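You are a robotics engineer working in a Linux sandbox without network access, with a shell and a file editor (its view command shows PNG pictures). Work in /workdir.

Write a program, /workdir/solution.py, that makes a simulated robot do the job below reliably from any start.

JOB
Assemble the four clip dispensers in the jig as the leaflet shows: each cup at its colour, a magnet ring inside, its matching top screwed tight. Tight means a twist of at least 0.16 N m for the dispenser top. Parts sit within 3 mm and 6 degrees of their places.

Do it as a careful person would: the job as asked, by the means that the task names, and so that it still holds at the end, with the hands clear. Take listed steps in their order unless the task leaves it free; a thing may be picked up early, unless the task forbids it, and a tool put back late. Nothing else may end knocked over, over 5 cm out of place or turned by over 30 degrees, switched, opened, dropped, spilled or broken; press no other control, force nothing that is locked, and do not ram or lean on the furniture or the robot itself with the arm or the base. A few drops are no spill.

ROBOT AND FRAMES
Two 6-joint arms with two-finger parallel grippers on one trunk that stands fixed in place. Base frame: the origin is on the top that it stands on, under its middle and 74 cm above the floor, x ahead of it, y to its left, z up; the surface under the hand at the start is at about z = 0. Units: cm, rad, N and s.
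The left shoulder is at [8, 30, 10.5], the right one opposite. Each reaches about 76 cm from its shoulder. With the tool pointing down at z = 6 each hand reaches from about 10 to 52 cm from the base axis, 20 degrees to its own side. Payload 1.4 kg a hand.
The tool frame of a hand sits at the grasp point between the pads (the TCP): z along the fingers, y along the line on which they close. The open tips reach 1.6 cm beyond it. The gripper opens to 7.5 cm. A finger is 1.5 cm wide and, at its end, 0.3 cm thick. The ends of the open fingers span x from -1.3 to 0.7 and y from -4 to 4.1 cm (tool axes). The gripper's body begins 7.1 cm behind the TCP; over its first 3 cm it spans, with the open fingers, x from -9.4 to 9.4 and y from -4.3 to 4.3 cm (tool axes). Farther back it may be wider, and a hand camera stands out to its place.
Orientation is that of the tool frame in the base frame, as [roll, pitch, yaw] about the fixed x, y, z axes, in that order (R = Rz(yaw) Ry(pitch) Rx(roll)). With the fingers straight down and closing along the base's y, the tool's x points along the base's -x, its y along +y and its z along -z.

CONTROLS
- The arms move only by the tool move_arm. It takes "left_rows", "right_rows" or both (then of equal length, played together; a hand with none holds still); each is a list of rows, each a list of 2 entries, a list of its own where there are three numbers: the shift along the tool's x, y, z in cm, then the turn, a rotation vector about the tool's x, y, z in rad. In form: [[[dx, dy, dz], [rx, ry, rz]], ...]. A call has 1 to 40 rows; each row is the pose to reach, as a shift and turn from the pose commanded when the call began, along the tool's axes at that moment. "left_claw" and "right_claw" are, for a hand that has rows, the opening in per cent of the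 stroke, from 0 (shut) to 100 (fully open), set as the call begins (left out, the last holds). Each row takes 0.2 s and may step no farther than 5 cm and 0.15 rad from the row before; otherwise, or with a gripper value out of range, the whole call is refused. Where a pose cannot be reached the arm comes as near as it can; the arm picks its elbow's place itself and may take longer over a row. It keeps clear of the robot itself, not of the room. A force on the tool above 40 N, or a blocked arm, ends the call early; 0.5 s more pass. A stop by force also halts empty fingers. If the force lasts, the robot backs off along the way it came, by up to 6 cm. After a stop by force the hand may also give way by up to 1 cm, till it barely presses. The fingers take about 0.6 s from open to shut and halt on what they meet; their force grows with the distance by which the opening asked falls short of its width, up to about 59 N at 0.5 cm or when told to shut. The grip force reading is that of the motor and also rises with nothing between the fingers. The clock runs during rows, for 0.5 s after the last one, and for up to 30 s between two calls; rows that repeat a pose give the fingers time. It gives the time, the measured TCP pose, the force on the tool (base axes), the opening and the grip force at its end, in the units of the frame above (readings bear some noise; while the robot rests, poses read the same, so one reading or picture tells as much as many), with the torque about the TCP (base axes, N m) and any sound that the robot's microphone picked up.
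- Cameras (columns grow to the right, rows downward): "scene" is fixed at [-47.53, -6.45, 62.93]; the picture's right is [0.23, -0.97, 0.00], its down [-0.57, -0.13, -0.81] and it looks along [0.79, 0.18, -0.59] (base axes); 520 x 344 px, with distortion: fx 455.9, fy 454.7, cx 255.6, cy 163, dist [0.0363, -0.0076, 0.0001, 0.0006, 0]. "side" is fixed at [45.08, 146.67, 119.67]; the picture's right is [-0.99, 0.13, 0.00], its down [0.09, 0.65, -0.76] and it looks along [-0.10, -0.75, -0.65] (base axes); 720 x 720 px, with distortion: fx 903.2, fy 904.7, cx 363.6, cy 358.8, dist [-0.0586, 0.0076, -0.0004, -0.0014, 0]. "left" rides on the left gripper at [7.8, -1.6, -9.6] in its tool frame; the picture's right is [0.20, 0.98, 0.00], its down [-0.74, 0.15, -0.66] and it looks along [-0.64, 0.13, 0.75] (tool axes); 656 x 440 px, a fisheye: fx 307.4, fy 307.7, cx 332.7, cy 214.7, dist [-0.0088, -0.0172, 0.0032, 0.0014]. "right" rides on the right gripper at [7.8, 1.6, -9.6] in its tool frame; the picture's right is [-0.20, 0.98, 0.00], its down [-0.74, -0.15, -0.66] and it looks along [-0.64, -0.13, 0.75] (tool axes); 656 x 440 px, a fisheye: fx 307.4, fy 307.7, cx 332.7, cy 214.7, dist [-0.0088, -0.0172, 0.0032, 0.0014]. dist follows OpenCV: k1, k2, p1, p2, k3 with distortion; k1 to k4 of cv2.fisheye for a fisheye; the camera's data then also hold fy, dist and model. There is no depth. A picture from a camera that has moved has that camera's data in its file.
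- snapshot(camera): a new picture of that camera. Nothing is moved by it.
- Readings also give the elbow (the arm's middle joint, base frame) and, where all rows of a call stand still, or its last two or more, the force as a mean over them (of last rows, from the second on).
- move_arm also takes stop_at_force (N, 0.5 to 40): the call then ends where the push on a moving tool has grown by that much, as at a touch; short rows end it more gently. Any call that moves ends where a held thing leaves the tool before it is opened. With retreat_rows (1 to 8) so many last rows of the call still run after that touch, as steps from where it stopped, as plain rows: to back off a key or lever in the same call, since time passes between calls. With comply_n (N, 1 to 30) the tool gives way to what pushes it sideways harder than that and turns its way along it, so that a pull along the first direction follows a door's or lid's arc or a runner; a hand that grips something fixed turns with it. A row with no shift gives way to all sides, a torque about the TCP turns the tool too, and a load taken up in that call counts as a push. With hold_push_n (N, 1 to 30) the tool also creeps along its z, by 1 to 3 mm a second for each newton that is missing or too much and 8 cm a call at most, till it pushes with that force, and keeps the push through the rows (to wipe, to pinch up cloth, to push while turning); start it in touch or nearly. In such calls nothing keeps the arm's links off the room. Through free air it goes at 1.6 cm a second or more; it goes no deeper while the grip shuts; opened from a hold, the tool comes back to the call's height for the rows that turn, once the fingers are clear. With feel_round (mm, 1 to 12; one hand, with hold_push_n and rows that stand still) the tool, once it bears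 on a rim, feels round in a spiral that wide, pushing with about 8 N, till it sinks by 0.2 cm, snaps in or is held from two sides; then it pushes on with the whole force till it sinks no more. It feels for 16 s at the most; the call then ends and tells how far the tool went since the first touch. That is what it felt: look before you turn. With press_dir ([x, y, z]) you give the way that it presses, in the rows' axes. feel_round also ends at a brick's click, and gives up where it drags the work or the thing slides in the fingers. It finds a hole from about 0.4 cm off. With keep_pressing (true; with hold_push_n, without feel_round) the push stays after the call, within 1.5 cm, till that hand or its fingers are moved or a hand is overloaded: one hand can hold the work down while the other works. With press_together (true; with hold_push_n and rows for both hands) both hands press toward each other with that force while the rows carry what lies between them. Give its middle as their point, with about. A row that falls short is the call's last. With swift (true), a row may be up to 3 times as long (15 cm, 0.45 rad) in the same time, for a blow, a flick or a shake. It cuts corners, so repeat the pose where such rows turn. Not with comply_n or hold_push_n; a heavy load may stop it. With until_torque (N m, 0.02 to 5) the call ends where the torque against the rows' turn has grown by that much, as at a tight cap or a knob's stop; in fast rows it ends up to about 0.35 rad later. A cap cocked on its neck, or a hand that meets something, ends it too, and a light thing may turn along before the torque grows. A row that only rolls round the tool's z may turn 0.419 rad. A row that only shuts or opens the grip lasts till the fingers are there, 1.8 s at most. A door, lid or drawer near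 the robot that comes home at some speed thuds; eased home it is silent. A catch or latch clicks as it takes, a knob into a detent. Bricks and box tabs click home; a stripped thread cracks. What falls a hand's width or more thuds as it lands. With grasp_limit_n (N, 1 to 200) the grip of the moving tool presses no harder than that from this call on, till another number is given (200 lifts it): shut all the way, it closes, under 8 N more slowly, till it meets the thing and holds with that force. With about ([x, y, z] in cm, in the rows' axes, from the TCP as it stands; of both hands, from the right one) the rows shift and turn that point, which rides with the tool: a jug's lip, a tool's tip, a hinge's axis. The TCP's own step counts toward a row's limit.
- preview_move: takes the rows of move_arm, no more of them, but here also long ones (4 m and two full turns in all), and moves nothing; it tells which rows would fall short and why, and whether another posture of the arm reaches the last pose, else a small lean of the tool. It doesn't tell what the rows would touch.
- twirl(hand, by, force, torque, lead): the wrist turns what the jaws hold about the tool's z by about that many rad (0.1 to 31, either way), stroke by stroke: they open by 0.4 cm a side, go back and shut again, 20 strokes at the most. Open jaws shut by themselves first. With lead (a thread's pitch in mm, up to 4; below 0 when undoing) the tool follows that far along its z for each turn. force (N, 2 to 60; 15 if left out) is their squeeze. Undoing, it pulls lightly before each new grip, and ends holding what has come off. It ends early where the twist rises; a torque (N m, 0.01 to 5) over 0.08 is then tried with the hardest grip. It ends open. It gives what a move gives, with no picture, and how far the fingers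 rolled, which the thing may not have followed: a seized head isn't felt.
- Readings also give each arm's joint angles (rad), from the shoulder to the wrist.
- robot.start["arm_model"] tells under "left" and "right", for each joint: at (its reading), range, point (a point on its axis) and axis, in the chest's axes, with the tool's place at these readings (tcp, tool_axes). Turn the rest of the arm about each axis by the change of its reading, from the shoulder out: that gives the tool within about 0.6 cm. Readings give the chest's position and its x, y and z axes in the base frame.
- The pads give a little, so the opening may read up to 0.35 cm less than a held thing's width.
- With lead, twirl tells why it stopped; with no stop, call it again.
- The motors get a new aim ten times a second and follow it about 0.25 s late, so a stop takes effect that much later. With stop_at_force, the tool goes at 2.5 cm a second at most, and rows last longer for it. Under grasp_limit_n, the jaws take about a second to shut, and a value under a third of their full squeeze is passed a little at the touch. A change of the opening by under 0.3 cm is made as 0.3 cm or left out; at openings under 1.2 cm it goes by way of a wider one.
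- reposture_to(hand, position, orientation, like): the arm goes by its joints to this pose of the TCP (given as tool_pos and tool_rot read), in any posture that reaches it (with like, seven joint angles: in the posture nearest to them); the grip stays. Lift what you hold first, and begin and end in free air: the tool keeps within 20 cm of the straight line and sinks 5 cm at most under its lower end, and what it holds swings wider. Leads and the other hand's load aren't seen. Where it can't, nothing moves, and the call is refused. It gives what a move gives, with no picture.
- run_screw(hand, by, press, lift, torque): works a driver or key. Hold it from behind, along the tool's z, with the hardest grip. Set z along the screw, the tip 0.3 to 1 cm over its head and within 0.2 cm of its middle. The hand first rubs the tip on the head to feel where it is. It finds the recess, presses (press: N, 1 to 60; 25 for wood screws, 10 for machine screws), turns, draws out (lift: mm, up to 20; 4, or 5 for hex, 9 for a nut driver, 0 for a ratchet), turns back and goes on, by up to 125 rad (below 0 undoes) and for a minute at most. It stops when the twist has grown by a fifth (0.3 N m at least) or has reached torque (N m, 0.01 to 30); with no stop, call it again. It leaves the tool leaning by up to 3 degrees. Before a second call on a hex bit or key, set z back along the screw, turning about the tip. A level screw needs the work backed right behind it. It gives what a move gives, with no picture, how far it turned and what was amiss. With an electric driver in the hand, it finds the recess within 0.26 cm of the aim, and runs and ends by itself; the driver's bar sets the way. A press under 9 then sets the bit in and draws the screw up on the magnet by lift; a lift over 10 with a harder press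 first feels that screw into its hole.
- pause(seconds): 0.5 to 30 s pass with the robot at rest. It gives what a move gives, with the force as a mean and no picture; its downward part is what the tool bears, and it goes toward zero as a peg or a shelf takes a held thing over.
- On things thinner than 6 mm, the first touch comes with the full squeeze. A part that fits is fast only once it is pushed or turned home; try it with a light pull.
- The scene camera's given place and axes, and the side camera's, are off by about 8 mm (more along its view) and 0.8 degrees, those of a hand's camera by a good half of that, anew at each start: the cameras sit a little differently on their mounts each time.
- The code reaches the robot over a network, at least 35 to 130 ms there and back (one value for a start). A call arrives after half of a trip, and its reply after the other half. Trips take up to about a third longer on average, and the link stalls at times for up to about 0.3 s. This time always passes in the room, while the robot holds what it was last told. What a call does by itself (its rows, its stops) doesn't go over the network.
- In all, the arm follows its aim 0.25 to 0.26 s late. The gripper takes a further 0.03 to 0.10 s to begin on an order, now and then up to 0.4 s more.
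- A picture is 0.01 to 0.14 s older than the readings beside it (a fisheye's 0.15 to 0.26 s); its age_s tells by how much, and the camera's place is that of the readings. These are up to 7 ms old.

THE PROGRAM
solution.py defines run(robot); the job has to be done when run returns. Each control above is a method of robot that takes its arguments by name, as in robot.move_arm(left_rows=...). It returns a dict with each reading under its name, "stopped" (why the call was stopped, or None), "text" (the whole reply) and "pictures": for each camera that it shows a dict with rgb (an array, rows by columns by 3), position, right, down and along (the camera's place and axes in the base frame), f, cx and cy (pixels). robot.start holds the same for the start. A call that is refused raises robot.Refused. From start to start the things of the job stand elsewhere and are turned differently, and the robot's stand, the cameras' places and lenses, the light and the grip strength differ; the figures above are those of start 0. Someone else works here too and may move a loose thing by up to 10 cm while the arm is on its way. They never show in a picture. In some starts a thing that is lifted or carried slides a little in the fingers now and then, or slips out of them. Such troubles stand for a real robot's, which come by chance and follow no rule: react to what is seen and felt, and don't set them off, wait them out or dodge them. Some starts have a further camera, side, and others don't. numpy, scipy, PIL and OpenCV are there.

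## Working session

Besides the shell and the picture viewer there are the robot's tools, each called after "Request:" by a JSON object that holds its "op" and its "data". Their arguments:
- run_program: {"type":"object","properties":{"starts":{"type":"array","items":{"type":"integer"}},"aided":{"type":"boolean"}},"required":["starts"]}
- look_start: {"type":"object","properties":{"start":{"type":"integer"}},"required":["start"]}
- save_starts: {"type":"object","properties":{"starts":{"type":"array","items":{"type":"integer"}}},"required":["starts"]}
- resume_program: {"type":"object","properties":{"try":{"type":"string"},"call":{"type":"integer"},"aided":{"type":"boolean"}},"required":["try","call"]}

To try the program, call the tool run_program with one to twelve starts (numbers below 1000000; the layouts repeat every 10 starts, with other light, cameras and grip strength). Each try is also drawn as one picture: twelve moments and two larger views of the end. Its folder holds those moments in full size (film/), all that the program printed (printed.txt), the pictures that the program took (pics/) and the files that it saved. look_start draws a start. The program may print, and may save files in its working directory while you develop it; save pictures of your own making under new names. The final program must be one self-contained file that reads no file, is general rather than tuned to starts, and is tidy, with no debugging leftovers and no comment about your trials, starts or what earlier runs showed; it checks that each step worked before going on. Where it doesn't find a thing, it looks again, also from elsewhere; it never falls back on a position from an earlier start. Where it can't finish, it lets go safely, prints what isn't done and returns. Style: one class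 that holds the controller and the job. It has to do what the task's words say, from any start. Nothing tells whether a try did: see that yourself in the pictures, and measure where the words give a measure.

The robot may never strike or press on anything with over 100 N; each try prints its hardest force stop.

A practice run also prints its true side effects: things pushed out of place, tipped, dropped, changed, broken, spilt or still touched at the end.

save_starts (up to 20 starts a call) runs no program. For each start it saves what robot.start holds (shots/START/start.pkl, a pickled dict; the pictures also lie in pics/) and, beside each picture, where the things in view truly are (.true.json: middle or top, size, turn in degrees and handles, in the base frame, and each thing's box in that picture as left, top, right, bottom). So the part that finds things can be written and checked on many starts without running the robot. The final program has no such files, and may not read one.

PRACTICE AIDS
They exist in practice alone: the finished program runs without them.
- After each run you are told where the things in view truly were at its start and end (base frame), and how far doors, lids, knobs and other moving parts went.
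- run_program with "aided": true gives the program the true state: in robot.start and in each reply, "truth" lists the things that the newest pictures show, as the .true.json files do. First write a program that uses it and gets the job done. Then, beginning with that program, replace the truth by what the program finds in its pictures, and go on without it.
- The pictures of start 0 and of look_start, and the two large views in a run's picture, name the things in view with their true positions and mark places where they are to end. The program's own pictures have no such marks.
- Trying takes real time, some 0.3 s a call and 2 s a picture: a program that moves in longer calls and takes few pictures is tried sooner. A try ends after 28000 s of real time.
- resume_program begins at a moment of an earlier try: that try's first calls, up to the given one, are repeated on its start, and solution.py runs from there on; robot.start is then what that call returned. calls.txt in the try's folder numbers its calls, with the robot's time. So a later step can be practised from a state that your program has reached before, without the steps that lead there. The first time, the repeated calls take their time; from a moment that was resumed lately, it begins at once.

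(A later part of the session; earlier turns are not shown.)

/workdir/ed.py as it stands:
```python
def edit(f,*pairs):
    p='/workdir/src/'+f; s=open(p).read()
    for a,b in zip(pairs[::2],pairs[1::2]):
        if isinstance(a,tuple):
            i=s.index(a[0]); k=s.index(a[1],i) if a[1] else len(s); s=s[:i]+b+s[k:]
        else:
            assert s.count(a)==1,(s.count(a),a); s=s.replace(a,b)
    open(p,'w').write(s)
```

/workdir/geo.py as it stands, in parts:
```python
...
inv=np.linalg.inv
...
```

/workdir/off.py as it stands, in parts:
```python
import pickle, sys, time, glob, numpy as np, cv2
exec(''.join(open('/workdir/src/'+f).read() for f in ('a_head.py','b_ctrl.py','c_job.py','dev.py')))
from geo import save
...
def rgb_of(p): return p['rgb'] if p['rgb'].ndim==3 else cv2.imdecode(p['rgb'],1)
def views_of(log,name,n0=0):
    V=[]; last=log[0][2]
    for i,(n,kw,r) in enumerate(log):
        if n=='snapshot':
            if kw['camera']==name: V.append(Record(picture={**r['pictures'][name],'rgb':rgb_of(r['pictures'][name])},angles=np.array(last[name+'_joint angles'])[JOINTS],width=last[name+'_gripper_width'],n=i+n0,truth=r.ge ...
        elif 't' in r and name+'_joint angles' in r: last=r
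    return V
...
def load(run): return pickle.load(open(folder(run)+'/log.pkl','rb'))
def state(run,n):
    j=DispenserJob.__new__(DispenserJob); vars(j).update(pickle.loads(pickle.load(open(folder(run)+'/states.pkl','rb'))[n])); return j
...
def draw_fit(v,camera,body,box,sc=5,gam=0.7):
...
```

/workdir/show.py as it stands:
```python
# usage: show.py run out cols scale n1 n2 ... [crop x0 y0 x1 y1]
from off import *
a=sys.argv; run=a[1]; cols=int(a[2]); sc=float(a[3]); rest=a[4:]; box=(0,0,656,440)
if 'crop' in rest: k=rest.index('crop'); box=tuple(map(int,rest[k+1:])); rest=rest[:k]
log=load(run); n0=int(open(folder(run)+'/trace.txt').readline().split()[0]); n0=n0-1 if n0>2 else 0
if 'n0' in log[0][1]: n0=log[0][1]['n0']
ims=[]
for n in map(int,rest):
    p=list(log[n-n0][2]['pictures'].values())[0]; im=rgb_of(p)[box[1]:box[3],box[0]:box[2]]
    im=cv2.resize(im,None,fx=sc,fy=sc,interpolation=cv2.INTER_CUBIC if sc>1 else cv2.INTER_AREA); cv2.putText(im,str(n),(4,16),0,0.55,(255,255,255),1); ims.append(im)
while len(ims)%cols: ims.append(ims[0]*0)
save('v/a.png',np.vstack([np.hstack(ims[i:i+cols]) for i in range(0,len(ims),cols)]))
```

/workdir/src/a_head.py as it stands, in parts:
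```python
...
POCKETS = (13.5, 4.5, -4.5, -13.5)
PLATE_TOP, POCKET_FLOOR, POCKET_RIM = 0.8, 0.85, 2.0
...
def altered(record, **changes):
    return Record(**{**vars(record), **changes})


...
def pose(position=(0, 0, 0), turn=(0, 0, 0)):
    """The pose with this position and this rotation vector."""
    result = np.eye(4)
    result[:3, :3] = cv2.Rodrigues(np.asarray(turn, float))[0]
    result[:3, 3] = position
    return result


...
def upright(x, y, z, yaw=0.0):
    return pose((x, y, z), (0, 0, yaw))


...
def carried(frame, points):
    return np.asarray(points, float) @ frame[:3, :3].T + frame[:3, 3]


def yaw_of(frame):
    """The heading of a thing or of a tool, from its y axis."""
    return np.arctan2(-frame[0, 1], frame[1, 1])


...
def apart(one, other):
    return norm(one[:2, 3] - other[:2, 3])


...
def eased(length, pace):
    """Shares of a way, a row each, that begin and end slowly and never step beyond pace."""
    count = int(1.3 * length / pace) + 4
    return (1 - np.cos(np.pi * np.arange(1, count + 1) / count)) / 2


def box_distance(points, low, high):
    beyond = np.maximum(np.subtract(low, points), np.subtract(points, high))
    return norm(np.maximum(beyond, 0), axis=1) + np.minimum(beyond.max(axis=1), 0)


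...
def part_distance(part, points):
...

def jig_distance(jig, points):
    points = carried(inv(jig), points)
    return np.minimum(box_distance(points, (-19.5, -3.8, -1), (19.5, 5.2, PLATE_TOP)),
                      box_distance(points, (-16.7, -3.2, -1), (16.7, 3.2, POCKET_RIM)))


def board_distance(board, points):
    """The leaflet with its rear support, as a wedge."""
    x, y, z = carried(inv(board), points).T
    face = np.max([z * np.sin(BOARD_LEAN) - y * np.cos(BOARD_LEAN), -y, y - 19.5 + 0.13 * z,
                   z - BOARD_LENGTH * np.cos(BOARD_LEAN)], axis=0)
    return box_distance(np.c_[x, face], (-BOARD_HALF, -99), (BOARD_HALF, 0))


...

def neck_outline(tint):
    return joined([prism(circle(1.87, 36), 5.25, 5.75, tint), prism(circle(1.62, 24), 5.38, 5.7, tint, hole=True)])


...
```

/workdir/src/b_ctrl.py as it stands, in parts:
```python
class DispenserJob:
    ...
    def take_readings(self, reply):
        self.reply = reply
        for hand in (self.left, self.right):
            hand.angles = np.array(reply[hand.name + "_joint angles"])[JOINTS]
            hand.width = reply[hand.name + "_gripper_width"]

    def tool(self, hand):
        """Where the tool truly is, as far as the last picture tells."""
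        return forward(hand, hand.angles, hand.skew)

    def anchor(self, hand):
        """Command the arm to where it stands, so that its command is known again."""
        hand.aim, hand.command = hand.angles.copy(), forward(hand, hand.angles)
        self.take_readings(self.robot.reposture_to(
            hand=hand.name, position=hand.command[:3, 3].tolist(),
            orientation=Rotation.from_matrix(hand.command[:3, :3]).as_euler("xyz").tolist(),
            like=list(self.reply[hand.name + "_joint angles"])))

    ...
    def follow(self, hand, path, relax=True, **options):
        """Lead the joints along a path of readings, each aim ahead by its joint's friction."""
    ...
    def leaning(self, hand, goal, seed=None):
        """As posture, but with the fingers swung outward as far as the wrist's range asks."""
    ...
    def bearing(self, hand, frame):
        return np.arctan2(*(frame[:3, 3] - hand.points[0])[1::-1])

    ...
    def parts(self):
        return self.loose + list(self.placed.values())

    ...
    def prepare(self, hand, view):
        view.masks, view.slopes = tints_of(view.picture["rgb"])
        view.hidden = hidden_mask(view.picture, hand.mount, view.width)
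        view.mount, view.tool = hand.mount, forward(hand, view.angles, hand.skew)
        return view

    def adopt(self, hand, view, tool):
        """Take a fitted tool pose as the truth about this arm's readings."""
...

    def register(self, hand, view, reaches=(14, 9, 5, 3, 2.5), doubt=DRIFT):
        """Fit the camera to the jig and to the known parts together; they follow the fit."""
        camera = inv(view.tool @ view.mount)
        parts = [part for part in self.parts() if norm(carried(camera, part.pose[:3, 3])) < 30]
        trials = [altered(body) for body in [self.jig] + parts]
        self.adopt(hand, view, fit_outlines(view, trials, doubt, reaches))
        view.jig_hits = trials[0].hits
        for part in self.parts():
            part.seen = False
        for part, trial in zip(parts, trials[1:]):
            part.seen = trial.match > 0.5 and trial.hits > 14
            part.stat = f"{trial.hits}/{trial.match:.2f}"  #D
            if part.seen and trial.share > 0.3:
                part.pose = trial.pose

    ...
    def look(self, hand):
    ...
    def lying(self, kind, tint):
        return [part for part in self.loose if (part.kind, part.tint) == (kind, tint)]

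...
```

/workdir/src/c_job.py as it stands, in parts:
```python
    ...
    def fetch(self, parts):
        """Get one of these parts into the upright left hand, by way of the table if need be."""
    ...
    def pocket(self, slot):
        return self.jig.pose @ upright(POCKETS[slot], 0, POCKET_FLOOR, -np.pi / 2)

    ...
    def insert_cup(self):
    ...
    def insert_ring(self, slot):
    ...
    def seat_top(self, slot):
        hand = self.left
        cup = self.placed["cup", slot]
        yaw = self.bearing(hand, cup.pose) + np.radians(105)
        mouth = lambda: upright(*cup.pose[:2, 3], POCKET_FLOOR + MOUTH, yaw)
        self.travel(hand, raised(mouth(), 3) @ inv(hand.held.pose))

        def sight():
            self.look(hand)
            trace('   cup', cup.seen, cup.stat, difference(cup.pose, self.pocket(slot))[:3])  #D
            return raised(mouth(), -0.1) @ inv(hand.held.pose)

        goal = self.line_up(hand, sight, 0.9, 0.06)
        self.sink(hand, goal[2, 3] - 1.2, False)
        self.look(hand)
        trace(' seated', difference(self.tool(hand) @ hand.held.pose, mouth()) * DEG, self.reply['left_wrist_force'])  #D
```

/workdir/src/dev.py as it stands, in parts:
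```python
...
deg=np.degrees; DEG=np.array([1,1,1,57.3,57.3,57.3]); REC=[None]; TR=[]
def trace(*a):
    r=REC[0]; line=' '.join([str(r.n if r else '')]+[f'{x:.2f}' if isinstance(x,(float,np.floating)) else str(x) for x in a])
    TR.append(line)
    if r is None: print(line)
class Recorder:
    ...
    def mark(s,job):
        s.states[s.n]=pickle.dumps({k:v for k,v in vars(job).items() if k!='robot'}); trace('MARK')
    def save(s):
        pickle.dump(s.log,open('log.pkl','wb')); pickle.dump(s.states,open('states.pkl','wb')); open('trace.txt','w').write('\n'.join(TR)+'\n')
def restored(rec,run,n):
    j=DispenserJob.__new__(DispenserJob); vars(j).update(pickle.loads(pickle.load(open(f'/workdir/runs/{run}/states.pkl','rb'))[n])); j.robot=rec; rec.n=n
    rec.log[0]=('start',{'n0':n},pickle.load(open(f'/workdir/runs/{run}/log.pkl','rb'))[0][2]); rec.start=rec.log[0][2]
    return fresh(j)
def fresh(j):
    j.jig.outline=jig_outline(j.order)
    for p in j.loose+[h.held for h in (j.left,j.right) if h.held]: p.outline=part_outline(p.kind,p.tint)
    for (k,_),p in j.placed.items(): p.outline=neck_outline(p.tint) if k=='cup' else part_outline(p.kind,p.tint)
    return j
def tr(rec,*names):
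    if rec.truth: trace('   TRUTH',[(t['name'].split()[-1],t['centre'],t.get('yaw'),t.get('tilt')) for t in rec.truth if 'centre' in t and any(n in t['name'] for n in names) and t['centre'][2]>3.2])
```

View /workdir/v/a.png

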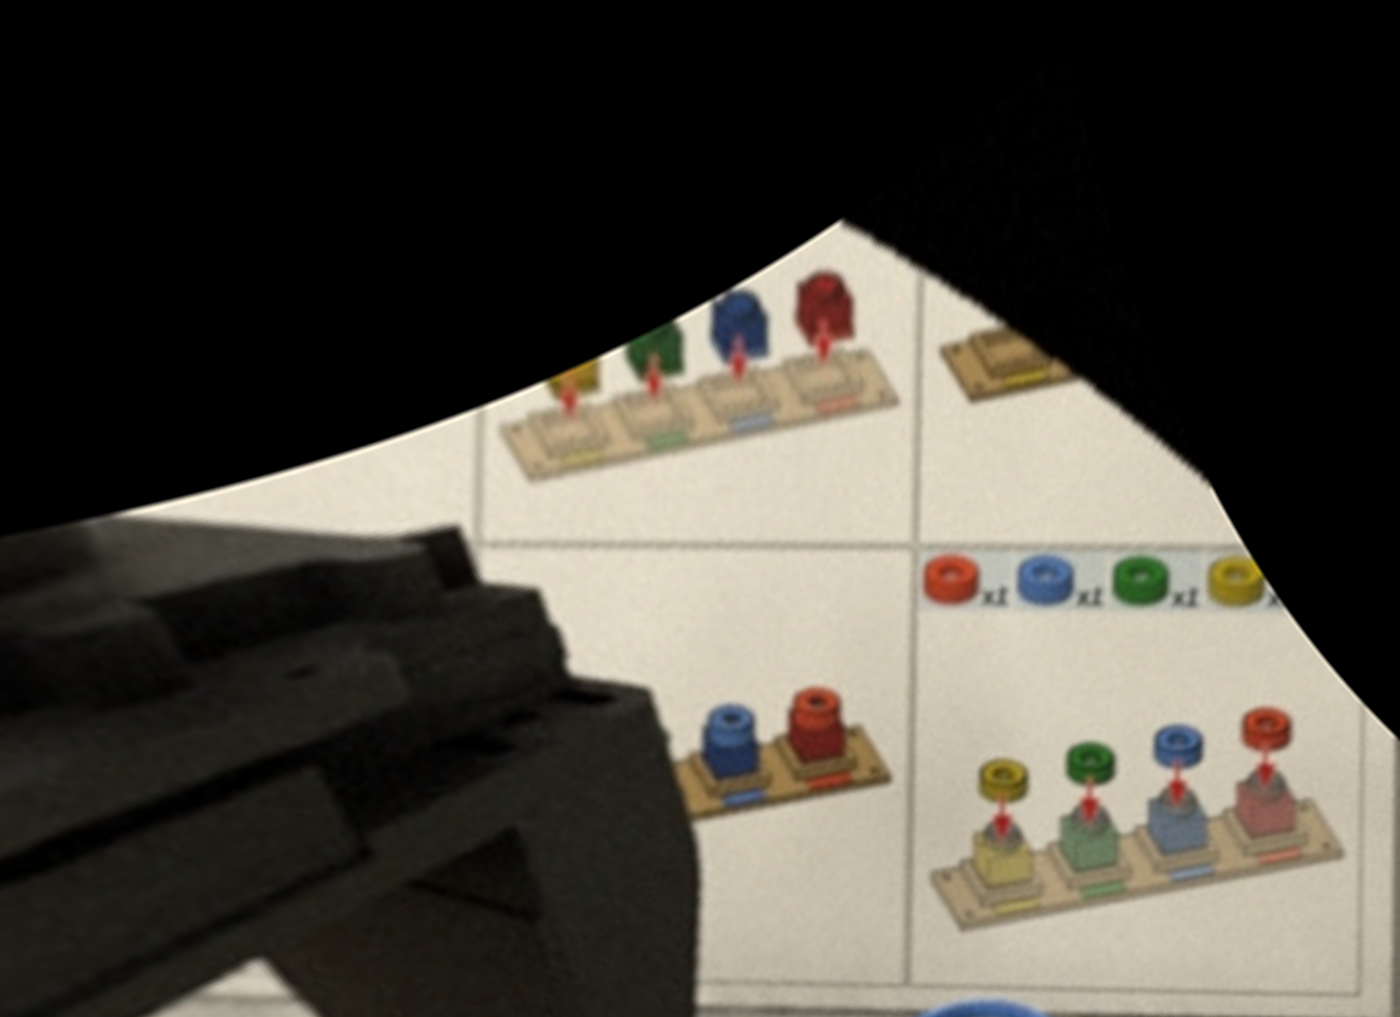

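```bash
cd /workdir
cat > src/exp5.py <<'E'
def run(robot):
    rec=Recorder(robot); j=restored(rec,'007_start1',32)
    c=j.placed['cup',0]; c.doubt=np.array([0.1,0.1,0.01,1e-4,1e-4,1e-4])
    t0=time.time(); h=j.left
    try:
        j.anchor(h)
        j.fetch(j.lying('cup','blue')); rec.mark(j)
        j.insert_cup(); rec.mark(j); tr(rec,'cup','ring','top')
        j.fetch(j.lying('ring','black')); rec.mark(j)
        j.insert_ring(1); rec.mark(j); tr(rec,'cup','ring','top')
        j.fetch(j.lying('top','blue')); rec.mark(j)
        j.seat_top(1); rec.mark(j); tr(rec,'cup','ring','top')
    except Exception:
        trace(traceback.format_exc()[-500:]); trace(j.reply['text']); print(traceback.format_exc()[-300:])
    finally:
        trace('real',time.time()-t0,'cpu',time.process_time()); rec.save()
E
./mk exp5
```

```text
(no output)
```

Request:
{"op": "resume_program", "data": {"try": "007_start1", "call": 32, "aided": true}}

```text
start 1: the program ran to its end; ended at 206 s after 94 calls; force stops 0; side effects: disp top blue is still touched; picture: runs/013_start1/film.png
truly, at the start (base frame, cm): dispenser cup middle [45.2, 40.4, 2.9], turned -113.0 degrees; magnet ring middle [25.8, 29.9, 0.5], turned -57.0 degrees; dispenser cup middle [54.6, 15.8, 2.9], turned -147.0 degrees; magnet ring middle [31.5, 21.4, 0.5], turned -76.0 degrees; dispenser cup middle [64.3, 37.3, 2.9], turned -154.0 degrees; magnet ring middle [28.5, 16.1, 0.5], turned -60.0 degrees; dispenser cup middle [51.7, 28.4, 2.9], turned -124.0 degrees; magnet ring middle [19.4, 3.0, 0.5], turned -23.0 degrees; dispenser top middle [25.3, -17.3, 1.0], turned -12.0 degrees; dispenser top middle [12.4, 0.4, 1.0], turned -32.0 degrees; dispenser top middle [18.8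, -5.9, 1.0], turned -69.0 degrees; dispenser top middle [8.1, -9.8, 1.0], turned -39.0 degrees; postal box lid flap middle [55.8, 58.6, 0.2], turned to 0.0 degrees (shut 90.0, open 0.0); leaflet middle [58.0, -4.2, 13.3], turned -139.0 degrees; postal box left lid wing middle [69.4, 56.9, 0.2], turned to 0.0 degrees (shut 90.0, open 0.0); postal box lid middle [61.9, 64.7, 0.2], turned to 0.0 degrees (shut 90.0, open 0.0)
truly, at the end (base frame, cm): dispenser cup middle [46.3, 19.4, 3.8], turned -135.0 degrees; magnet ring middle [25.8, 29.9, 0.5], turned -57.0 degrees; dispenser cup middle [40.0, 13.1, 3.8], turned -135.0 degrees; magnet ring middle [40.0, 13.2, 6.8], turned -105.0 degrees; dispenser cup middle [64.3, 37.3, 2.9], turned -154.0 degrees; magnet ring middle [28.5, 16.1, 0.5], turned -60.0 degrees; dispenser cup middle [51.7, 28.4, 2.9], turned -124.0 degrees; magnet ring middle [19.4, 3.0, 0.5], turned -23.0 degrees; dispenser top middle [25.3, -17.3, 1.0], turned -12.0 degrees; dispenser top middle [39.9, 12.8, 7.6], turned 122.0 degrees; dispenser top middle [18.8, -5.9, 1.0], turned -69.0 degrees; dispenser top middle [8.1, -9.8, 1.0], turned -39.0 degrees; leaflet middle [58.0, -4.2, 13.3], turned -139.0 degrees
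truly, parts that move: postal box lid flap turns from 90 (shut) to 0 (open) degrees: 0 at the start, 0 to 0 on the way, 0 at the end; postal box left lid wing turns from 90 (shut) to 0 (open) degrees: 0 at the start, 0 to 0 on the way, 0 at the end; postal box lid turns from 90 (shut) to 0 (open) degrees: 0 at the start, 0 to 0 on the way, 0 at the end
```

```bash
cd /workdir; grep -v "  look\|  load" runs/013_start1/trace.txt | cut -c1-250
```

```text
33 PICK left cup blue [55.14 16.54] yaw -57.11 tilt 22.50 room 2.61
33 travel left [53.95 18.38  8.2 ] 17 short -0.20 zmax 11.25
37  line_up 0 miss [ 0.09 -0.26 -0.02 -0.55  0.03 -0.97] h 0.90 rest tilt 0.34 [ 0.    1.09  0.   -0.28 -0.95 -0.77]
39  at grasp [ 0.06 -0.27 -0.23 -0.61  0.4  -0.91]
40  closed 4.35 30.10
42 SET DOWN [40.05 30.3 ]
42 travel left [39.63 30.62  5.31] 34 short -0.17 zmax 13.82
45  down [-0.03 -0.04  0.05 -0.08  0.28  0.07]
48 PICK left cup blue [40.16 30.12] yaw -40.10 tilt 0.00 room 3.15
48 travel left [39.93 30.31  8.7 ] 18 short -0.20 zmax 10.60
52  line_up 0 miss [ 0.1  -0.16 -0.02  0.02 -0.37 -0.23] h 0.86 rest tilt 0.61 [ 0.    1.45  0.   -0.24 -0.56 -0.22]
54  at grasp [ 0.09 -0.14 -0.14  0.08 -0.36 -0.32]
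55  closed 4.35 29.80
57 MARK
57 OVER 0.00 0.00
57 travel left [40.26 13.96  7.79] 32 short -0.06 zmax 7.81
59  line_up 0 miss [ 0.46  0.32 -0.02 -1.28 -2.77  0.76] h 1.85 rest tilt 3.01 [ 0.    3.    0.   -0.64  1.94  0.81]
61  line_up 1 miss [ 0.13 -0.02 -0.02  0.67 -0.67  0.08] h 0.41 rest tilt 0.72 [ 0.    0.63  0.   -0.31  0.19  0.1 ]
63  line_up 2 miss [-0.09  0.1   0.02  1.13 -0.22  0.04] h 0.37 rest tilt 0.91 [0.   0.64 0.   0.3  0.19 0.07]
65  line_up 3 miss [-0.05  0.01  0.01  0.97 -0.35  0.03] h 0.39 rest tilt 1.06 [ 0.    0.63  0.    0.11 -0.04  0.05]
67  inserted [-0.09  0.    0.18 -0.43  0.97 -0.  ]
70  placed True [ 0.01  0.03  0.   -0.   -0.   -0.  ]
70 MARK
70    TRUTH [('cup', [46.3, 19.4, 3.8], -135.0, 0), ('cup', [40.0, 13.1, 3.8], -135.0, 0)]
70 PICK left ring black [32.  21.9] yaw -17.32 tilt 0.00 room 1.39
70 travel left [31.96 21.91  6.94] 21 short -0.20 zmax 11.21
72   new ring black [26.26 30.42] 0.00 49 0.91 [array([20.17,  3.41]), array([29.09, 16.57]), array([32.02, 21.92])]
74  line_up 0 miss [ 0.03  0.06 -0.   -0.15 -0.05  0.11] h 0.90 rest tilt 0.40 [ 0.    2.02  0.   -0.03  0.27  0.1 ]
76  at grasp [ 0.06  0.07 -0.   -0.12 -0.05  0.07]
77  closed 3.09 39.20
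79 MARK
79 OVER 0.00 0.00
79 travel left [40.49 13.76 11.04] 23 short -0.45 zmax 11.17
81    cup True 32/0.84 [-0.02  0.03  0.01]
81  line_up 0 miss [-0.08  0.03 -0.   -1.65 -2.62  0.38] h 2.66 rest tilt 3.32 [0.   4.25 0.   0.18 0.06 0.39]
83    cup True 21/0.88 [-0.04  0.04  0.01]
83  line_up 1 miss [ 0.09 -0.01 -0.   -0.46 -0.07  0.18] h 0.55 rest tilt 0.54 [ 0.    0.86  0.   -0.2   0.16  0.17]
85    cup True 27/0.96 [-0.02  0.05  0.01]
85  line_up 2 miss [-0.13  0.13  0.01  0.22  0.9   0.01] h 0.50 rest tilt 0.59 [ 0.    0.85  0.    0.42  0.17 -0.  ]
87    cup True 24/0.89 [-0.03  0.05  0.01]
87  line_up 3 miss [-0.13  0.06  0.01  0.1   0.85 -0.  ] h 0.51 rest tilt 0.50 [ 0.    0.85  0.    0.35 -0.04 -0.01]
89    cup True 24/0.89 [-0.04  0.05  0.01]
89  line_up 4 miss [-0.14  0.06  0.01  0.04  0.74 -0.02] h 0.52 rest tilt 0.38 [ 0.    0.86  0.    0.37 -0.06 -0.03]
91    cup True 19/0.83 [-0.03  0.05  0.01]
91  line_up 5 miss [ 0.12 -0.09 -0.01 -0.32  0.14 -0.03] h 0.57 rest tilt 0.46 [ 0.    0.86  0.   -0.35 -0.07 -0.04]
93    cup True 22/0.85 [-0.02  0.03  0.01]
93  line_up 6 miss [-0.06  0.    0.   -0.59  0.14 -0.03] h 0.54 rest tilt 0.57 [ 0.    0.87  0.    0.13 -0.1  -0.04]
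95  inserted [ 0.11 -0.   -0.18  0.21 -0.73  0.04]
98 MARK
98    TRUTH [('cup', [46.3, 19.4, 3.8], -135.0, 0), ('cup', [40.0, 13.1, 3.8], -135.0, 0), ('ring', [40.0, 13.2, 6.8], -105.0, 0)]
98 PICK left top blue [13.19  0.73] yaw -76.20 tilt 0.00 room 1.50
98 travel left [13.16  0.87  7.05] 17 short -1.53 zmax 13.35
102  line_up 0 miss [ 0.23 -0.17 -0.06 -0.43 -0.02  0.15] h 0.81 rest tilt 0.74 [ 0.    1.58  0.   -0.53  0.66  0.13]
104  line_up 1 miss [ 0.02 -0.04 -0.01 -0.13  0.74 -0.07] h 0.76 rest tilt 0.79 [ 0.    1.54  0.   -0.1   0.03 -0.09]
106  at grasp [-0.01  0.01 -0.16  0.19  0.9  -0.11]
108  at grasp [-0.01  0.01 -0.17  0.2   0.88 -0.05]
110  at grasp [-0.01 -0.   -0.08  0.07  0.89 -0.13]
111  closed 4.47 39.70
113 MARK
113 travel left [40.56 13.56 11.74] 40 short -0.21 zmax 11.91
116    cup False 17/0.46 [-0.02  0.03  0.01]
116  line_up 0 miss [-0.72 -0.78 -0.02 -1.33 -3.17 -0.43] h 3.49 rest tilt 5.57 [ 0.    5.74  0.    0.89 -3.32 -0.62]
118    cup False 6/0.60 [-0.02  0.03  0.01]
118  line_up 1 miss [ 0.01 -0.31 -0.    1.65  0.69 -0.48] h 0.73 rest tilt 2.72 [ 0.    1.23  0.   -0.38 -0.95 -0.49]
120    cup False 5/0.71 [-0.02  0.03  0.01]
120  line_up 2 miss [-0.07 -0.08  0.    0.73  0.07 -0.33] h 0.84 rest tilt 1.00 [ 0.    1.35  0.    0.03 -0.31 -0.35]
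122    cup False 2/0.33 [-0.02  0.03  0.01]
122  line_up 3 miss [-0.06 -0.11  0.    1.08 -0.04 -0.13] h 0.80 rest tilt 1.48 [ 0.    1.29  0.    0.01 -0.43 -0.15]
124    cup False 1/0.25 [-0.02  0.03  0.01]
124  line_up 4 miss [ 0.02 -0.01 -0.    0.96  0.32  0.24] h 0.85 rest tilt 1.03 [ 0.    1.35  0.   -0.   -0.03  0.25]
126  seated [ 0.04  0.01 -0.22 -0.02  0.99 -0.09] [-3.1, 1.5, 6.0]
126 MARK
126    TRUTH [('cup', [46.3, 19.4, 3.8], -135.0, 0), ('cup', [40.0, 13.1, 3.8], -135.0, 0), ('ring', [40.0, 13.2, 6.8], -105.0, 0), ('top', [39.9, 12.8, 7.6], 122.0, 1)]
126 real 305.89 cpu 10.18
```

```bash
cd /workdir; cat >> off.py <<'E'
class Replay:
    def __init__(s,run,n):
        s.log=load(run); s.n0=s.log[0][1].get('n0',0); s.n=n; s.start=s.log[0][2]; s.truth=None; REC[0]=s; TR.clear(); s.Refused=ValueError
    def __getattr__(s,name):
        def call(**kw):
            s.n+=1
            if s.n-s.n0>=len(s.log): raise EOFError('end')
            nm,_,r=s.log[s.n-s.n0]
            if nm!=name: raise EOFError(f'diverged at {s.n}: {name} vs {nm}')
            if nm=='snapshot': r={**r,'pictures':{k:{**p,'rgb':rgb_of(p)} for k,p in r['pictures'].items()}}; s.truth=r.get('truth')
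            return r
        return call
def replay(run,n):
    j=fresh(state(run,n)); j.robot=Replay(run,n); return j
E
cat >> src/dev.py <<'E'
def vs_truth(j,frame,kind):
    r=REC[0]
    if r is None or not r.truth: return ''
    T=upright(36.77,9.89,0,np.radians(45))@inv(j.jig.pose); c=carried(T@frame,(0,0,{'cup':2.9,'ring':.5,'top':1.0}[kind]))
    t=min((t for t in r.truth if kind in t['name']),key=lambda t:norm(c-t['centre']),default=None)
    return '' if t is None else f"true-est {np.array(t['centre'])-c} tilt {t['tilt']}"
E
python3 - <<'E'
from ed import edit
edit('b_ctrl.py',"""        return view

    def detect""","""        if hand.held: trace('     held', hand.held.pose[:3, 3], vs_truth(self, view.tool @ hand.held.pose, hand.held.kind))  #D
        return view

    def detect""")
E
cat > t26.py <<'E'
from off import *
j=replay('013',98)
try:
    j.fetch(j.lying('top','blue')); j.seat_top(1)
except EOFError as e: print(e)
print('\n'.join(t[:150] for t in TR if 'line_up' not in t and ' cup ' not in t))
E
python3 t26.py;  python3 show.py 013 3 0.73 100 110 113 116 124 126
```

```text
Traceback (most recent call last):
  File "/workdir/t26.py", line 4, in <module>
    j.fetch(j.lying('top','blue')); j.seat_top(1)
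    ~~~~~~~^^^^^^^^^^^^^^^^^^^^^^^
  File "<string>", line 1159, in fetch
  File "<string>", line 1102, in pick
off.Trouble: the fingers missed the top
```

View /workdir/v/a.png

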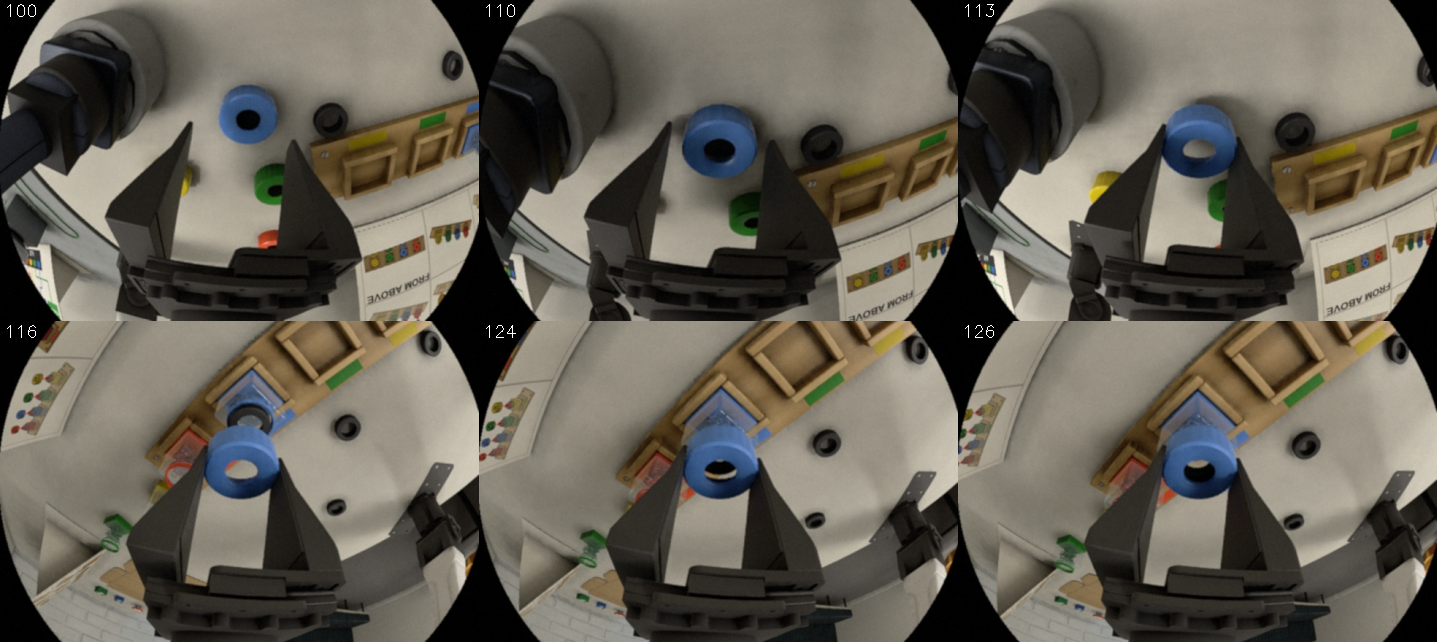

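```bash
cd /workdir; cat > t26.py <<'E'
from off import *
import off
def looks(run,mark,ns,fn=None):
    log=load(run); n0=log[0][1].get('n0',0); j=fresh(state(run,mark)); h=j.left; R=Replay(run,mark)
    for v in views_of(log,'left',n0):
        if v.n not in ns: continue
        R.n=v.n; R.truth=v.truth; h.angles=v.angles; h.width=v.width; j.snapshot=lambda hand:v; view=j.look(h)
        if fn: fn(j,h,view)
    print('\n'.join(t[:170] for t in TR))
if __name__=='__main__':
    ims=[]
    def fn(j,h,v):
        if v.n in(116,126):
            ims.append(draw_fit(v,v.tool@v.mount,j.jig,(100,0,560,260),2))
    looks('013',113,[113,116,118,120,122,124,126],fn)
    looks('013',79,[79,81,83,93,95])
    looks('013',57,[57,59,61,65,67])
    save('v/a.png',np.vstack(ims))
E
python3 t26.py | grep -v load
```

```text
113   look 126 ty15/0.94 rb35/0.65 tg19/1.00 [ 0.01  0.   -0.   -0.01  0.01 -0.  ]
113      held [-0.13  0.03  2.14] true-est [ 0.03 -0.07 -0.07] tilt 0
116   look 107 rb47/0.87 cr22/0.81 [ 0.42  0.64  0.39 -0.64 -1.02  0.33]
116      held [-0.12  0.01  2.14] true-est [-0.05  0.01  0.1 ] tilt 2
118   look 87 rb46/0.85 [ 0.05  0.12  0.04 -0.75 -0.09  0.23]
118      held [-0.12  0.01  2.14] true-est [-0.09 -0.09  0.05] tilt 2
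120   look 77 rb45/0.83 [ 0.03 -0.03 -0.02 -0.13 -0.03  0.07]
120      held [-0.13  0.01  2.14] true-est [-0.05 -0.11 -0.01] tilt 2
122   look 70 rb46/0.85 [-0.03  0.04 -0.02 -0.24 -0.07  0.17]
122      held [-0.13  0.01  2.14] true-est [ 0.01 -0.15  0.01] tilt 2
124   look 70 rb43/0.80 [-0.03  0.13 -0.02 -0.02 -0.1   0.25]
124      held [-0.13  0.    2.14] true-est [-0.01 -0.21 -0.02] tilt 1
126   look 74 rb43/0.80 [-0.02  0.04  0.13 -0.65  0.03  0.  ]
126      held [-0.14  0.    2.13] true-est [-0.01 -0.27 -0.07] tilt 1
79   look 133 rb48/0.89 rb45/0.83 [ 0.01  0.01  0.01 -0.04  0.1  -0.12]
79      held [-0.1   0.06  1.94] true-est [-0.06 -0.02 -0.01] tilt 1
81   look 246 cr57/0.95 cb32/0.84 [-0.02  0.03 -0.09  0.13 -0.1  -0.23]
81      held [-0.1   0.06  1.94] true-est [0.   0.01 0.03] tilt 1
83   look 235 cy85/0.92 cr55/0.92 cb21/0.88 [-0.02  0.02  0.01  0.    0.02  0.03]
83      held [-0.1   0.05  1.94] true-est [-0.07 -0.01  0.05] tilt 1
93   look 236 cy84/0.91 cr55/0.92 cb21/0.81 [-0.07  0.01  0.03 -0.03  0.24 -0.01]
93      held [-0.09  0.05  1.95] true-est [-0.03  0.01  0.06] tilt 1
95   look 239 cy84/0.91 cr56/0.93 [ 0.1  -0.01  0.02 -0.07 -0.34  0.  ]
95      held [-0.1   0.05  1.94] true-est [-0.03  0.    0.08] tilt 0
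57   look 157 rb46/0.85 rb39/0.72 [ 0.01  0.01  0.   -0.01  0.03 -0.02]
57      held [-0.45  0.04  3.79] true-est [ 0.02 -0.14 -0.14] tilt 0
59   look 233 cy85/0.92 cr51/0.85 [-0.23 -0.2  -0.15 -0.11 -0.1  -0.13]
59      held [-0.44  0.03  3.8 ] true-est [ 0.1  -0.07 -0.06] tilt 0
61   look 230 cy87/0.95 cr51/0.85 [-0.02  0.09 -0.02  0.26  0.17 -0.05]
61      held [-0.43 -0.    3.81] true-est [ 0.12 -0.05  0.02] tilt 0
65   look 225 cy89/0.97 cr51/0.85 [ 0.07  0.07 -0.03 -0.11  0.    0.14]
65      held [-0.43 -0.07  3.8 ] true-est [ 0.15 -0.01 -0.07] tilt 1
67   look 220 cy88/0.96 cr52/0.87 [-0.06 -0.04 -0.03  0.13  0.2  -0.11]
67      held [-0.96 -0.12  3.98] true-est [-0.13  0.26  0.2 ] tilt 1
```

View /workdir/v/a.png

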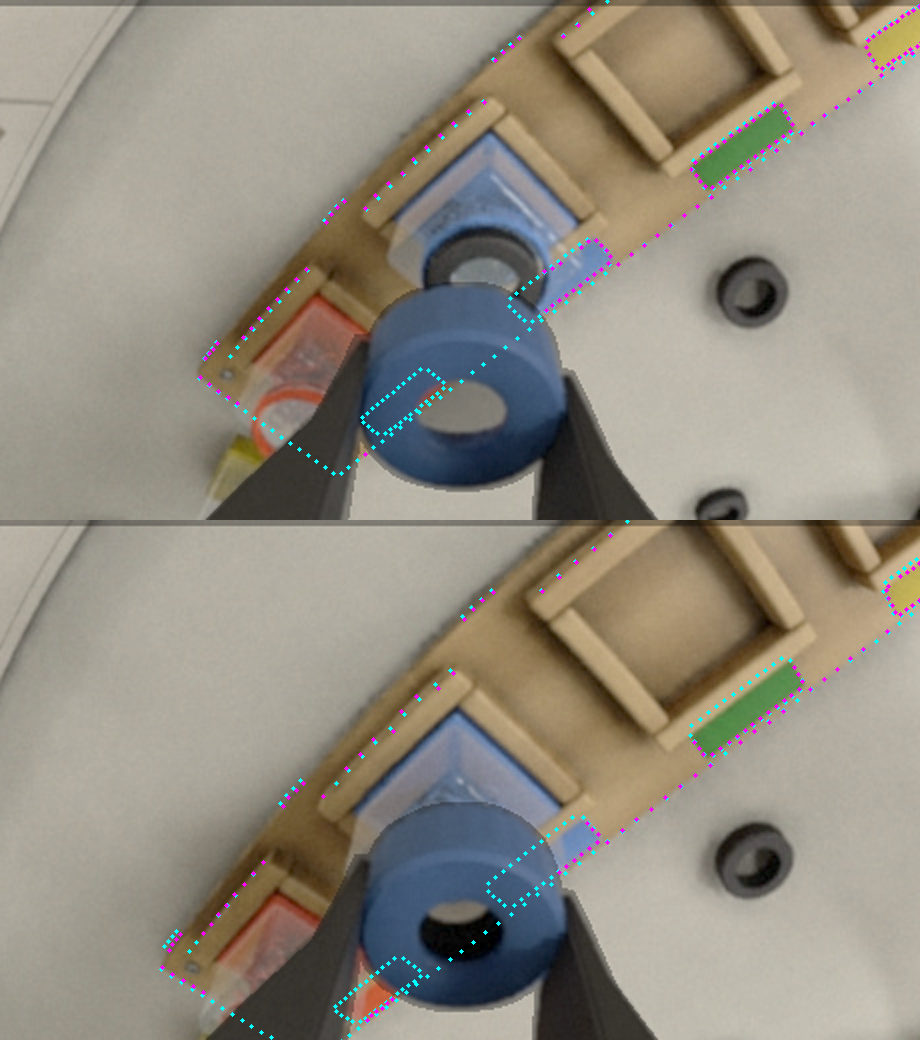

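```bash
cd /workdir; python3 - <<'E'
from ed import edit
edit('a_head.py',("def jig_distance(jig, points):","def board_distance"),'''def jig_distance(jig, points):
    points = carried(inv(jig), points)
    walls = [box_distance(points, (x - 3.15, -3.15, -1), (x + 3.15, 3.15, POCKET_RIM)) for x in POCKETS]
    return np.min(walls + [box_distance(points, (-19.5, -3.8, -1), (19.5, 5.2, PLATE_TOP))], axis=0)


''',"""def neck_outline(tint):""","""def portion(outline, chosen):
    return Record(**{key: values[chosen] for key, values in vars(outline).items()})


def neck_outline(tint):""")
edit('b_ctrl.py',"""    def register(self""",'''    def exposed(self, view, body):
        """The body with those samples of its outline that neither the jig nor another part hides."""
        points = carried(body.pose, body.outline.points)
        lines = (view.tool @ view.mount)[:3, 3] - points
        lines /= norm(lines, axis=1, keepdims=True)
        probes = np.concatenate([points + lines * distance for distance in (0.6, 1, 1.5, 2.2, 3.2, 4.5, 6, 8)])
        gaps = [jig_distance(self.jig.pose, probes)]
        gaps += [part_distance(part, probes) for part in self.parts() if apart(part.pose, body.pose) > 1]
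        return altered(body, outline=portion(body.outline, np.reshape(gaps, (-1, len(points))).min(axis=0) > 0.15))

    def register(self''',"trials = [altered(body) for body in [self.jig] + parts]","trials = [self.exposed(view, body) for body in [self.jig] + parts]")
E
python3 t26.py | grep -v load
```

```text
113   look 116 ty15/0.94 rb35/0.65 tg19/1.00 [ 0.02 -0.   -0.02 -0.03 -0.03  0.01]
113      held [-0.13  0.03  2.14] true-est [ 0.01 -0.06 -0.05] tilt 0
116   look 84 rb45/0.83 cr25/0.93 cb19/0.51 [ 0.36  0.6   0.44 -0.45 -1.05  0.19]
116      held [-0.12  0.01  2.14] true-est [0.   0.03 0.07] tilt 2
118   look 72 rb46/0.85 [ 0.01  0.09  0.06 -0.6  -0.25  0.11]
118      held [-0.12  0.01  2.14] true-est [-0.   -0.05 -0.01] tilt 2
120   look 75 rb45/0.83 [ 0.09 -0.   -0.03 -0.25  0.24  0.28]
120      held [-0.13  0.01  2.14] true-est [-0.01 -0.09 -0.04] tilt 2
122   look 84 rb46/0.85 [-0.03 -0.01 -0.04 -0.04 -0.14 -0.06]
122      held [-0.13  0.01  2.14] true-est [ 0.04 -0.08 -0.01] tilt 2
124   look 78 rb43/0.80 [ 0.01  0.05 -0.    0.24  0.04  0.1 ]
124      held [-0.13  0.    2.14] true-est [-0.02 -0.07 -0.07] tilt 1
126   look 73 rb46/0.85 [-0.18  0.05  0.09 -0.5  -0.51 -0.19]
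126      held [-0.14  0.    2.13] true-est [ 0.13 -0.15 -0.07] tilt 1
79   look 132 rb48/0.89 rb45/0.83 [ 0.01  0.01  0.01 -0.05  0.09 -0.12]
79      held [-0.1   0.06  1.94] true-est [-0.06 -0.02 -0.01] tilt 1
81   look 189 cr57/0.95 cb32/0.84 [-0.02  0.03 -0.1   0.16 -0.07 -0.21]
81      held [-0.1   0.06  1.94] true-est [0.   0.01 0.04] tilt 1
83   look 182 cy85/0.92 cr55/0.92 cb21/0.88 [-0.02  0.02  0.01  0.01  0.04  0.01]
83      held [-0.1   0.05  1.94] true-est [-0.07 -0.01  0.06] tilt 1
93   look 183 cy84/0.91 cr55/0.92 cb21/0.81 [-0.07  0.01  0.03 -0.05  0.23 -0.01]
93      held [-0.09  0.05  1.95] true-est [-0.03  0.    0.06] tilt 1
95   look 182 cy85/0.92 cr56/0.93 [ 0.1  -0.01  0.01 -0.06 -0.32 -0.  ]
95      held [-0.1   0.05  1.94] true-est [-0.03  0.    0.08] tilt 0
57   look 155 rb46/0.85 rb39/0.72 [ 0.01  0.01 -0.01 -0.03  0.02 -0.02]
57      held [-0.45  0.04  3.79] true-est [ 0.01 -0.14 -0.14] tilt 0
59   look 177 cy84/0.91 cr51/0.85 [-0.23 -0.2  -0.15 -0.04 -0.03 -0.13]
59      held [-0.44  0.03  3.8 ] true-est [ 0.1  -0.07 -0.05] tilt 0
61   look 174 cy87/0.95 cr51/0.85 [-0.03  0.09 -0.01  0.23  0.15 -0.06]
61      held [-0.43 -0.    3.81] true-est [ 0.12 -0.05  0.02] tilt 0
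65   look 170 cy89/0.97 cr52/0.87 [ 0.07  0.07 -0.04 -0.12  0.    0.14]
65      held [-0.43 -0.07  3.8 ] true-est [ 0.14 -0.02 -0.07] tilt 1
67   look 166 cy88/0.96 cr52/0.87 [-0.06 -0.04 -0.03  0.14  0.21 -0.11]
67      held [-0.96 -0.12  3.98] true-est [-0.13  0.26  0.21] tilt 1
```

```bash
cd /workdir; python3 - <<'E'
from ed import edit
edit('c_job.py',"yaw = self.bearing(hand, cup.pose) + np.radians(105)","yaw = yaw_of(self.pocket(slot)) + np.radians(30)")
E
cat > src/exp5.py <<'E'
def turn(j,h,c,angle,press,tq,pace=np.radians(6)):
    t0_=j.tool(h); a=h.angles; path=[]
    for s in eased(abs(angle),pace):
        th=s*angle
        g=pose(c)@upright(0,0,-press-0.3*th/6.28,-th)@pose(-c)@t0_
        a=j.leaning(h,g,a); path.append(a)
    try: j.follow(h,path,False,**({'until_torque':tq} if tq else {}))
    except Trouble as e: trace('STOP',e); trace(j.robot.log[-2][2]['text'][:900]); return False
    trace('step',deg(h.angles[5]),'lag',deg(h.aim-h.angles),'F',j.reply['left_wrist_force'],'T',j.reply['left_ft_torque'],'w',h.width,j.reply.get('sound'))
    return True
def run(robot):
    rec=Recorder(robot); j=restored(rec,'013_start1',113)
    t0=time.time(); h=j.left
    try:
        j.seat_top(1); rec.mark(j); tr(rec,'cup','ring','top')
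        c=j.placed['cup',1].pose[:3,3]
        for k in range(3):
            turn(j,h,c,np.radians(38),0.6,0.2)
            j.look(h); tr(rec,'cup','ring','top')
        rec.mark(j)
    except Exception:
        trace(traceback.format_exc()[-500:]); trace(j.reply['text']); print(traceback.format_exc()[-300:])
    finally:
        trace('real',time.time()-t0,'cpu',time.process_time()); rec.save()
E
./mk exp5
```

```text
(no output)
```

Request:
{"op": "resume_program", "data": {"try": "013_start1", "call": 113, "aided": true}}

```text
start 1: the program ran to its end; ended at 211 s after 16 calls; force stops 0; side effects: disp top blue is still touched; picture: runs/014_start1/film.png
truly, at the start (base frame, cm): dispenser cup middle [45.2, 40.4, 2.9], turned -113.0 degrees; magnet ring middle [25.8, 29.9, 0.5], turned -57.0 degrees; dispenser cup middle [54.6, 15.8, 2.9], turned -147.0 degrees; magnet ring middle [31.5, 21.4, 0.5], turned -76.0 degrees; dispenser cup middle [64.3, 37.3, 2.9], turned -154.0 degrees; magnet ring middle [28.5, 16.1, 0.5], turned -60.0 degrees; dispenser cup middle [51.7, 28.4, 2.9], turned -124.0 degrees; magnet ring middle [19.4, 3.0, 0.5], turned -23.0 degrees; dispenser top middle [25.3, -17.3, 1.0], turned -12.0 degrees; dispenser top middle [12.4, 0.4, 1.0], turned -32.0 degrees; dispenser top middle [18.8, -5.9, 1.0], turned -69.0 degrees; dispenser top middle [8.1, -9.8, 1.0], turned -39.0 degrees; postal box lid flap middle [55.8, 58.6, 0.2], turned to 0.0 degrees (shut 90.0, open 0.0); leaflet middle [58.0, -4.2, 13.3], turned -139.0 degrees; postal box left lid wing middle [69.4, 56.9, 0.2], turned to 0.0 degrees (shut 90.0, open 0.0); postal box lid middle [61.9, 64.7, 0.2], turned to 0.0 degrees (shut 90.0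, open 0.0)
truly, at the end (base frame, cm): dispenser cup middle [46.3, 19.4, 3.8], turned -135.0 degrees; magnet ring middle [25.8, 29.9, 0.5], turned -57.0 degrees; dispenser cup middle [39.9, 13.1, 3.9], turned -136.0 degrees; magnet ring middle [39.9, 13.2, 6.9], turned -106.0 degrees; dispenser cup middle [64.3, 37.3, 2.9], turned -154.0 degrees; magnet ring middle [28.5, 16.1, 0.5], turned -60.0 degrees; dispenser cup middle [51.7, 28.4, 2.9], turned -124.0 degrees; magnet ring middle [19.4, 3.0, 0.5], turned -23.0 degrees; dispenser top middle [25.3, -17.3, 1.0], turned -12.0 degrees; dispenser top middle [39.8, 13.2, 7.2], turned -84.0 degrees; dispenser top middle [18.8, -5.9, 1.0], turned -69.0 degrees; dispenser top middle [8.1, -9.8, 1.0], turned -39.0 degrees; leaflet middle [58.0, -4.2, 13.3], turned -139.0 degrees
truly, parts that move: postal box lid flap turns from 90 (shut) to 0 (open) degrees: 0 at the start, 0 to 0 on the way, 0 at the end; postal box left lid wing turns from 90 (shut) to 0 (open) degrees: 0 at the start, 0 to 0 on the way, 0 at the end; postal box lid turns from 90 (shut) to 0 (open) degrees: 0 at the start, 0 to 0 on the way, 0 at the end
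```

```bash
cd /workdir; grep -v "  look\|  load" runs/014_start1/trace.txt | cut -c1-250
```

```text
113 travel left [40.4  13.73 11.74] 36 short -0.22 zmax 12.16
115      held [-0.13  0.02  2.14] true-est [0.08 0.03 0.09] tilt 2
115    cup True 31/0.86 [-0.08  0.03  0.01]
115  line_up 0 miss [-0.63 -0.33 -0.02 -1.72 -2.7  -0.24] h 3.40 rest tilt 4.57 [ 0.    5.46  0.    1.01 -1.96 -0.21]
117      held [-0.13  0.03  2.14] true-est [0.04 0.02 0.02] tilt 1
117    cup False 9/0.82 [-0.08  0.03  0.01]
117  line_up 1 miss [-0.16 -0.3  -0.    0.07 -1.18 -0.28] h 0.88 rest tilt 2.07 [ 0.    1.39  0.    0.02 -1.23 -0.25]
119      held [-0.13  0.02  2.14] true-est [0.09 0.01 0.02] tilt 2
119    cup False 5/1.00 [-0.08  0.03  0.01]
119  line_up 2 miss [ 0.11 -0.01 -0.   -0.   -0.06  0.09] h 0.88 rest tilt 0.26 [ 0.    1.37  0.   -0.25  0.16  0.09]
121      held [-0.13  0.03  2.14] true-est [ 0.08 -0.04  0.04] tilt 2
121    cup False 6/0.75 [-0.08  0.03  0.01]
121  line_up 3 miss [-0.    0.04  0.   -0.06 -0.35  0.09] h 0.86 rest tilt 0.39 [0.   1.37 0.   0.04 0.13 0.09]
123      held [-0.13  0.02  2.13] true-est [ 0.08  0.01 -0.03] tilt 1
123  seated [-0.04 -0.01 -0.37 -0.16 -0.79 -0.12] [-2.6, 1.8, 4.2]
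123 MARK
123    TRUTH [('cup', [46.3, 19.4, 3.8], -135.0, 0), ('cup', [39.9, 13.1, 3.8], -135.0, 1), ('ring', [39.9, 13.1, 6.8], -105.0, 1), ('top', [39.9, 13.1, 7.2], 29.0, 1)]
124 step -24.98 lag [ 0.4  -0.44  0.72 -0.77 -0.6  -0.86] F [1.5, 0.1, 1.9] T [0.08, 0.02, 0.06] w 4.47 None
125      held [-0.14  0.01  2.13] true-est [ 0.01 -0.08 -0.02] tilt 1
125    TRUTH [('cup', [46.3, 19.4, 3.8], -135.0, 0), ('cup', [39.9, 13.1, 3.8], -136.0, 1), ('ring', [39.9, 13.2, 6.8], -106.0, 1), ('top', [39.8, 13.1, 7.2], -8.0, 1)]
126 step -59.99 lag [ 0.24 -0.82  0.98 -0.96 -1.01 -1.19] F [3.6, -1.5, 2.7] T [0.08, 0.09, 0.06] w 4.47 None
127      held [-0.13  0.01  2.13] true-est [-0.04 -0.    0.02] tilt 1
127    TRUTH [('cup', [46.3, 19.4, 3.8], -135.0, 0), ('cup', [39.9, 13.1, 3.8], -136.0, 1), ('ring', [39.9, 13.2, 6.8], -106.0, 1), ('top', [39.8, 13.2, 7.2], -46.0, 1)]
128 step -97.52 lag [-0.18 -0.53  0.51 -0.6  -1.21 -0.78] F [1.9, -1.8, 3.3] T [0.03, 0.1, 0.05] w 4.47 None
129      held [-0.13  0.01  2.14] true-est [-0.05 -0.01  0.08] tilt 2
129    TRUTH [('cup', [46.3, 19.4, 3.8], -135.0, 0), ('cup', [39.9, 13.1, 3.9], -136.0, 2), ('ring', [39.9, 13.2, 6.9], -106.0, 2), ('top', [39.8, 13.2, 7.2], -84.0, 2)]
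129 MARK
129 real 78.67 cpu 1.62
```

```bash
cd /workdir; cp src/exp5.py src/exp6.py; python3 - <<'E'
from ed import edit
edit('exp6.py',("def run(robot):","    except Exception"),'''def run(robot):
    rec=Recorder(robot); j=restored(rec,'014_start1',129)
    t0=time.time(); h=j.left
    try:
        for k in range(4):
            r=rec.twirl(hand='left',by=3.2,force=20,torque=0.25,lead=3); trace(r['text'],[k for k in r if 'left' not in k and 'right' not in k]); j.take_readings(r)
            h.held=None; v=j.look(h); tr(rec,'cup','ring','top'); trace(j.tool(h)[:3,3],deg(h.angles))
''')
E
./mk exp6
```

```text
(no output)
```

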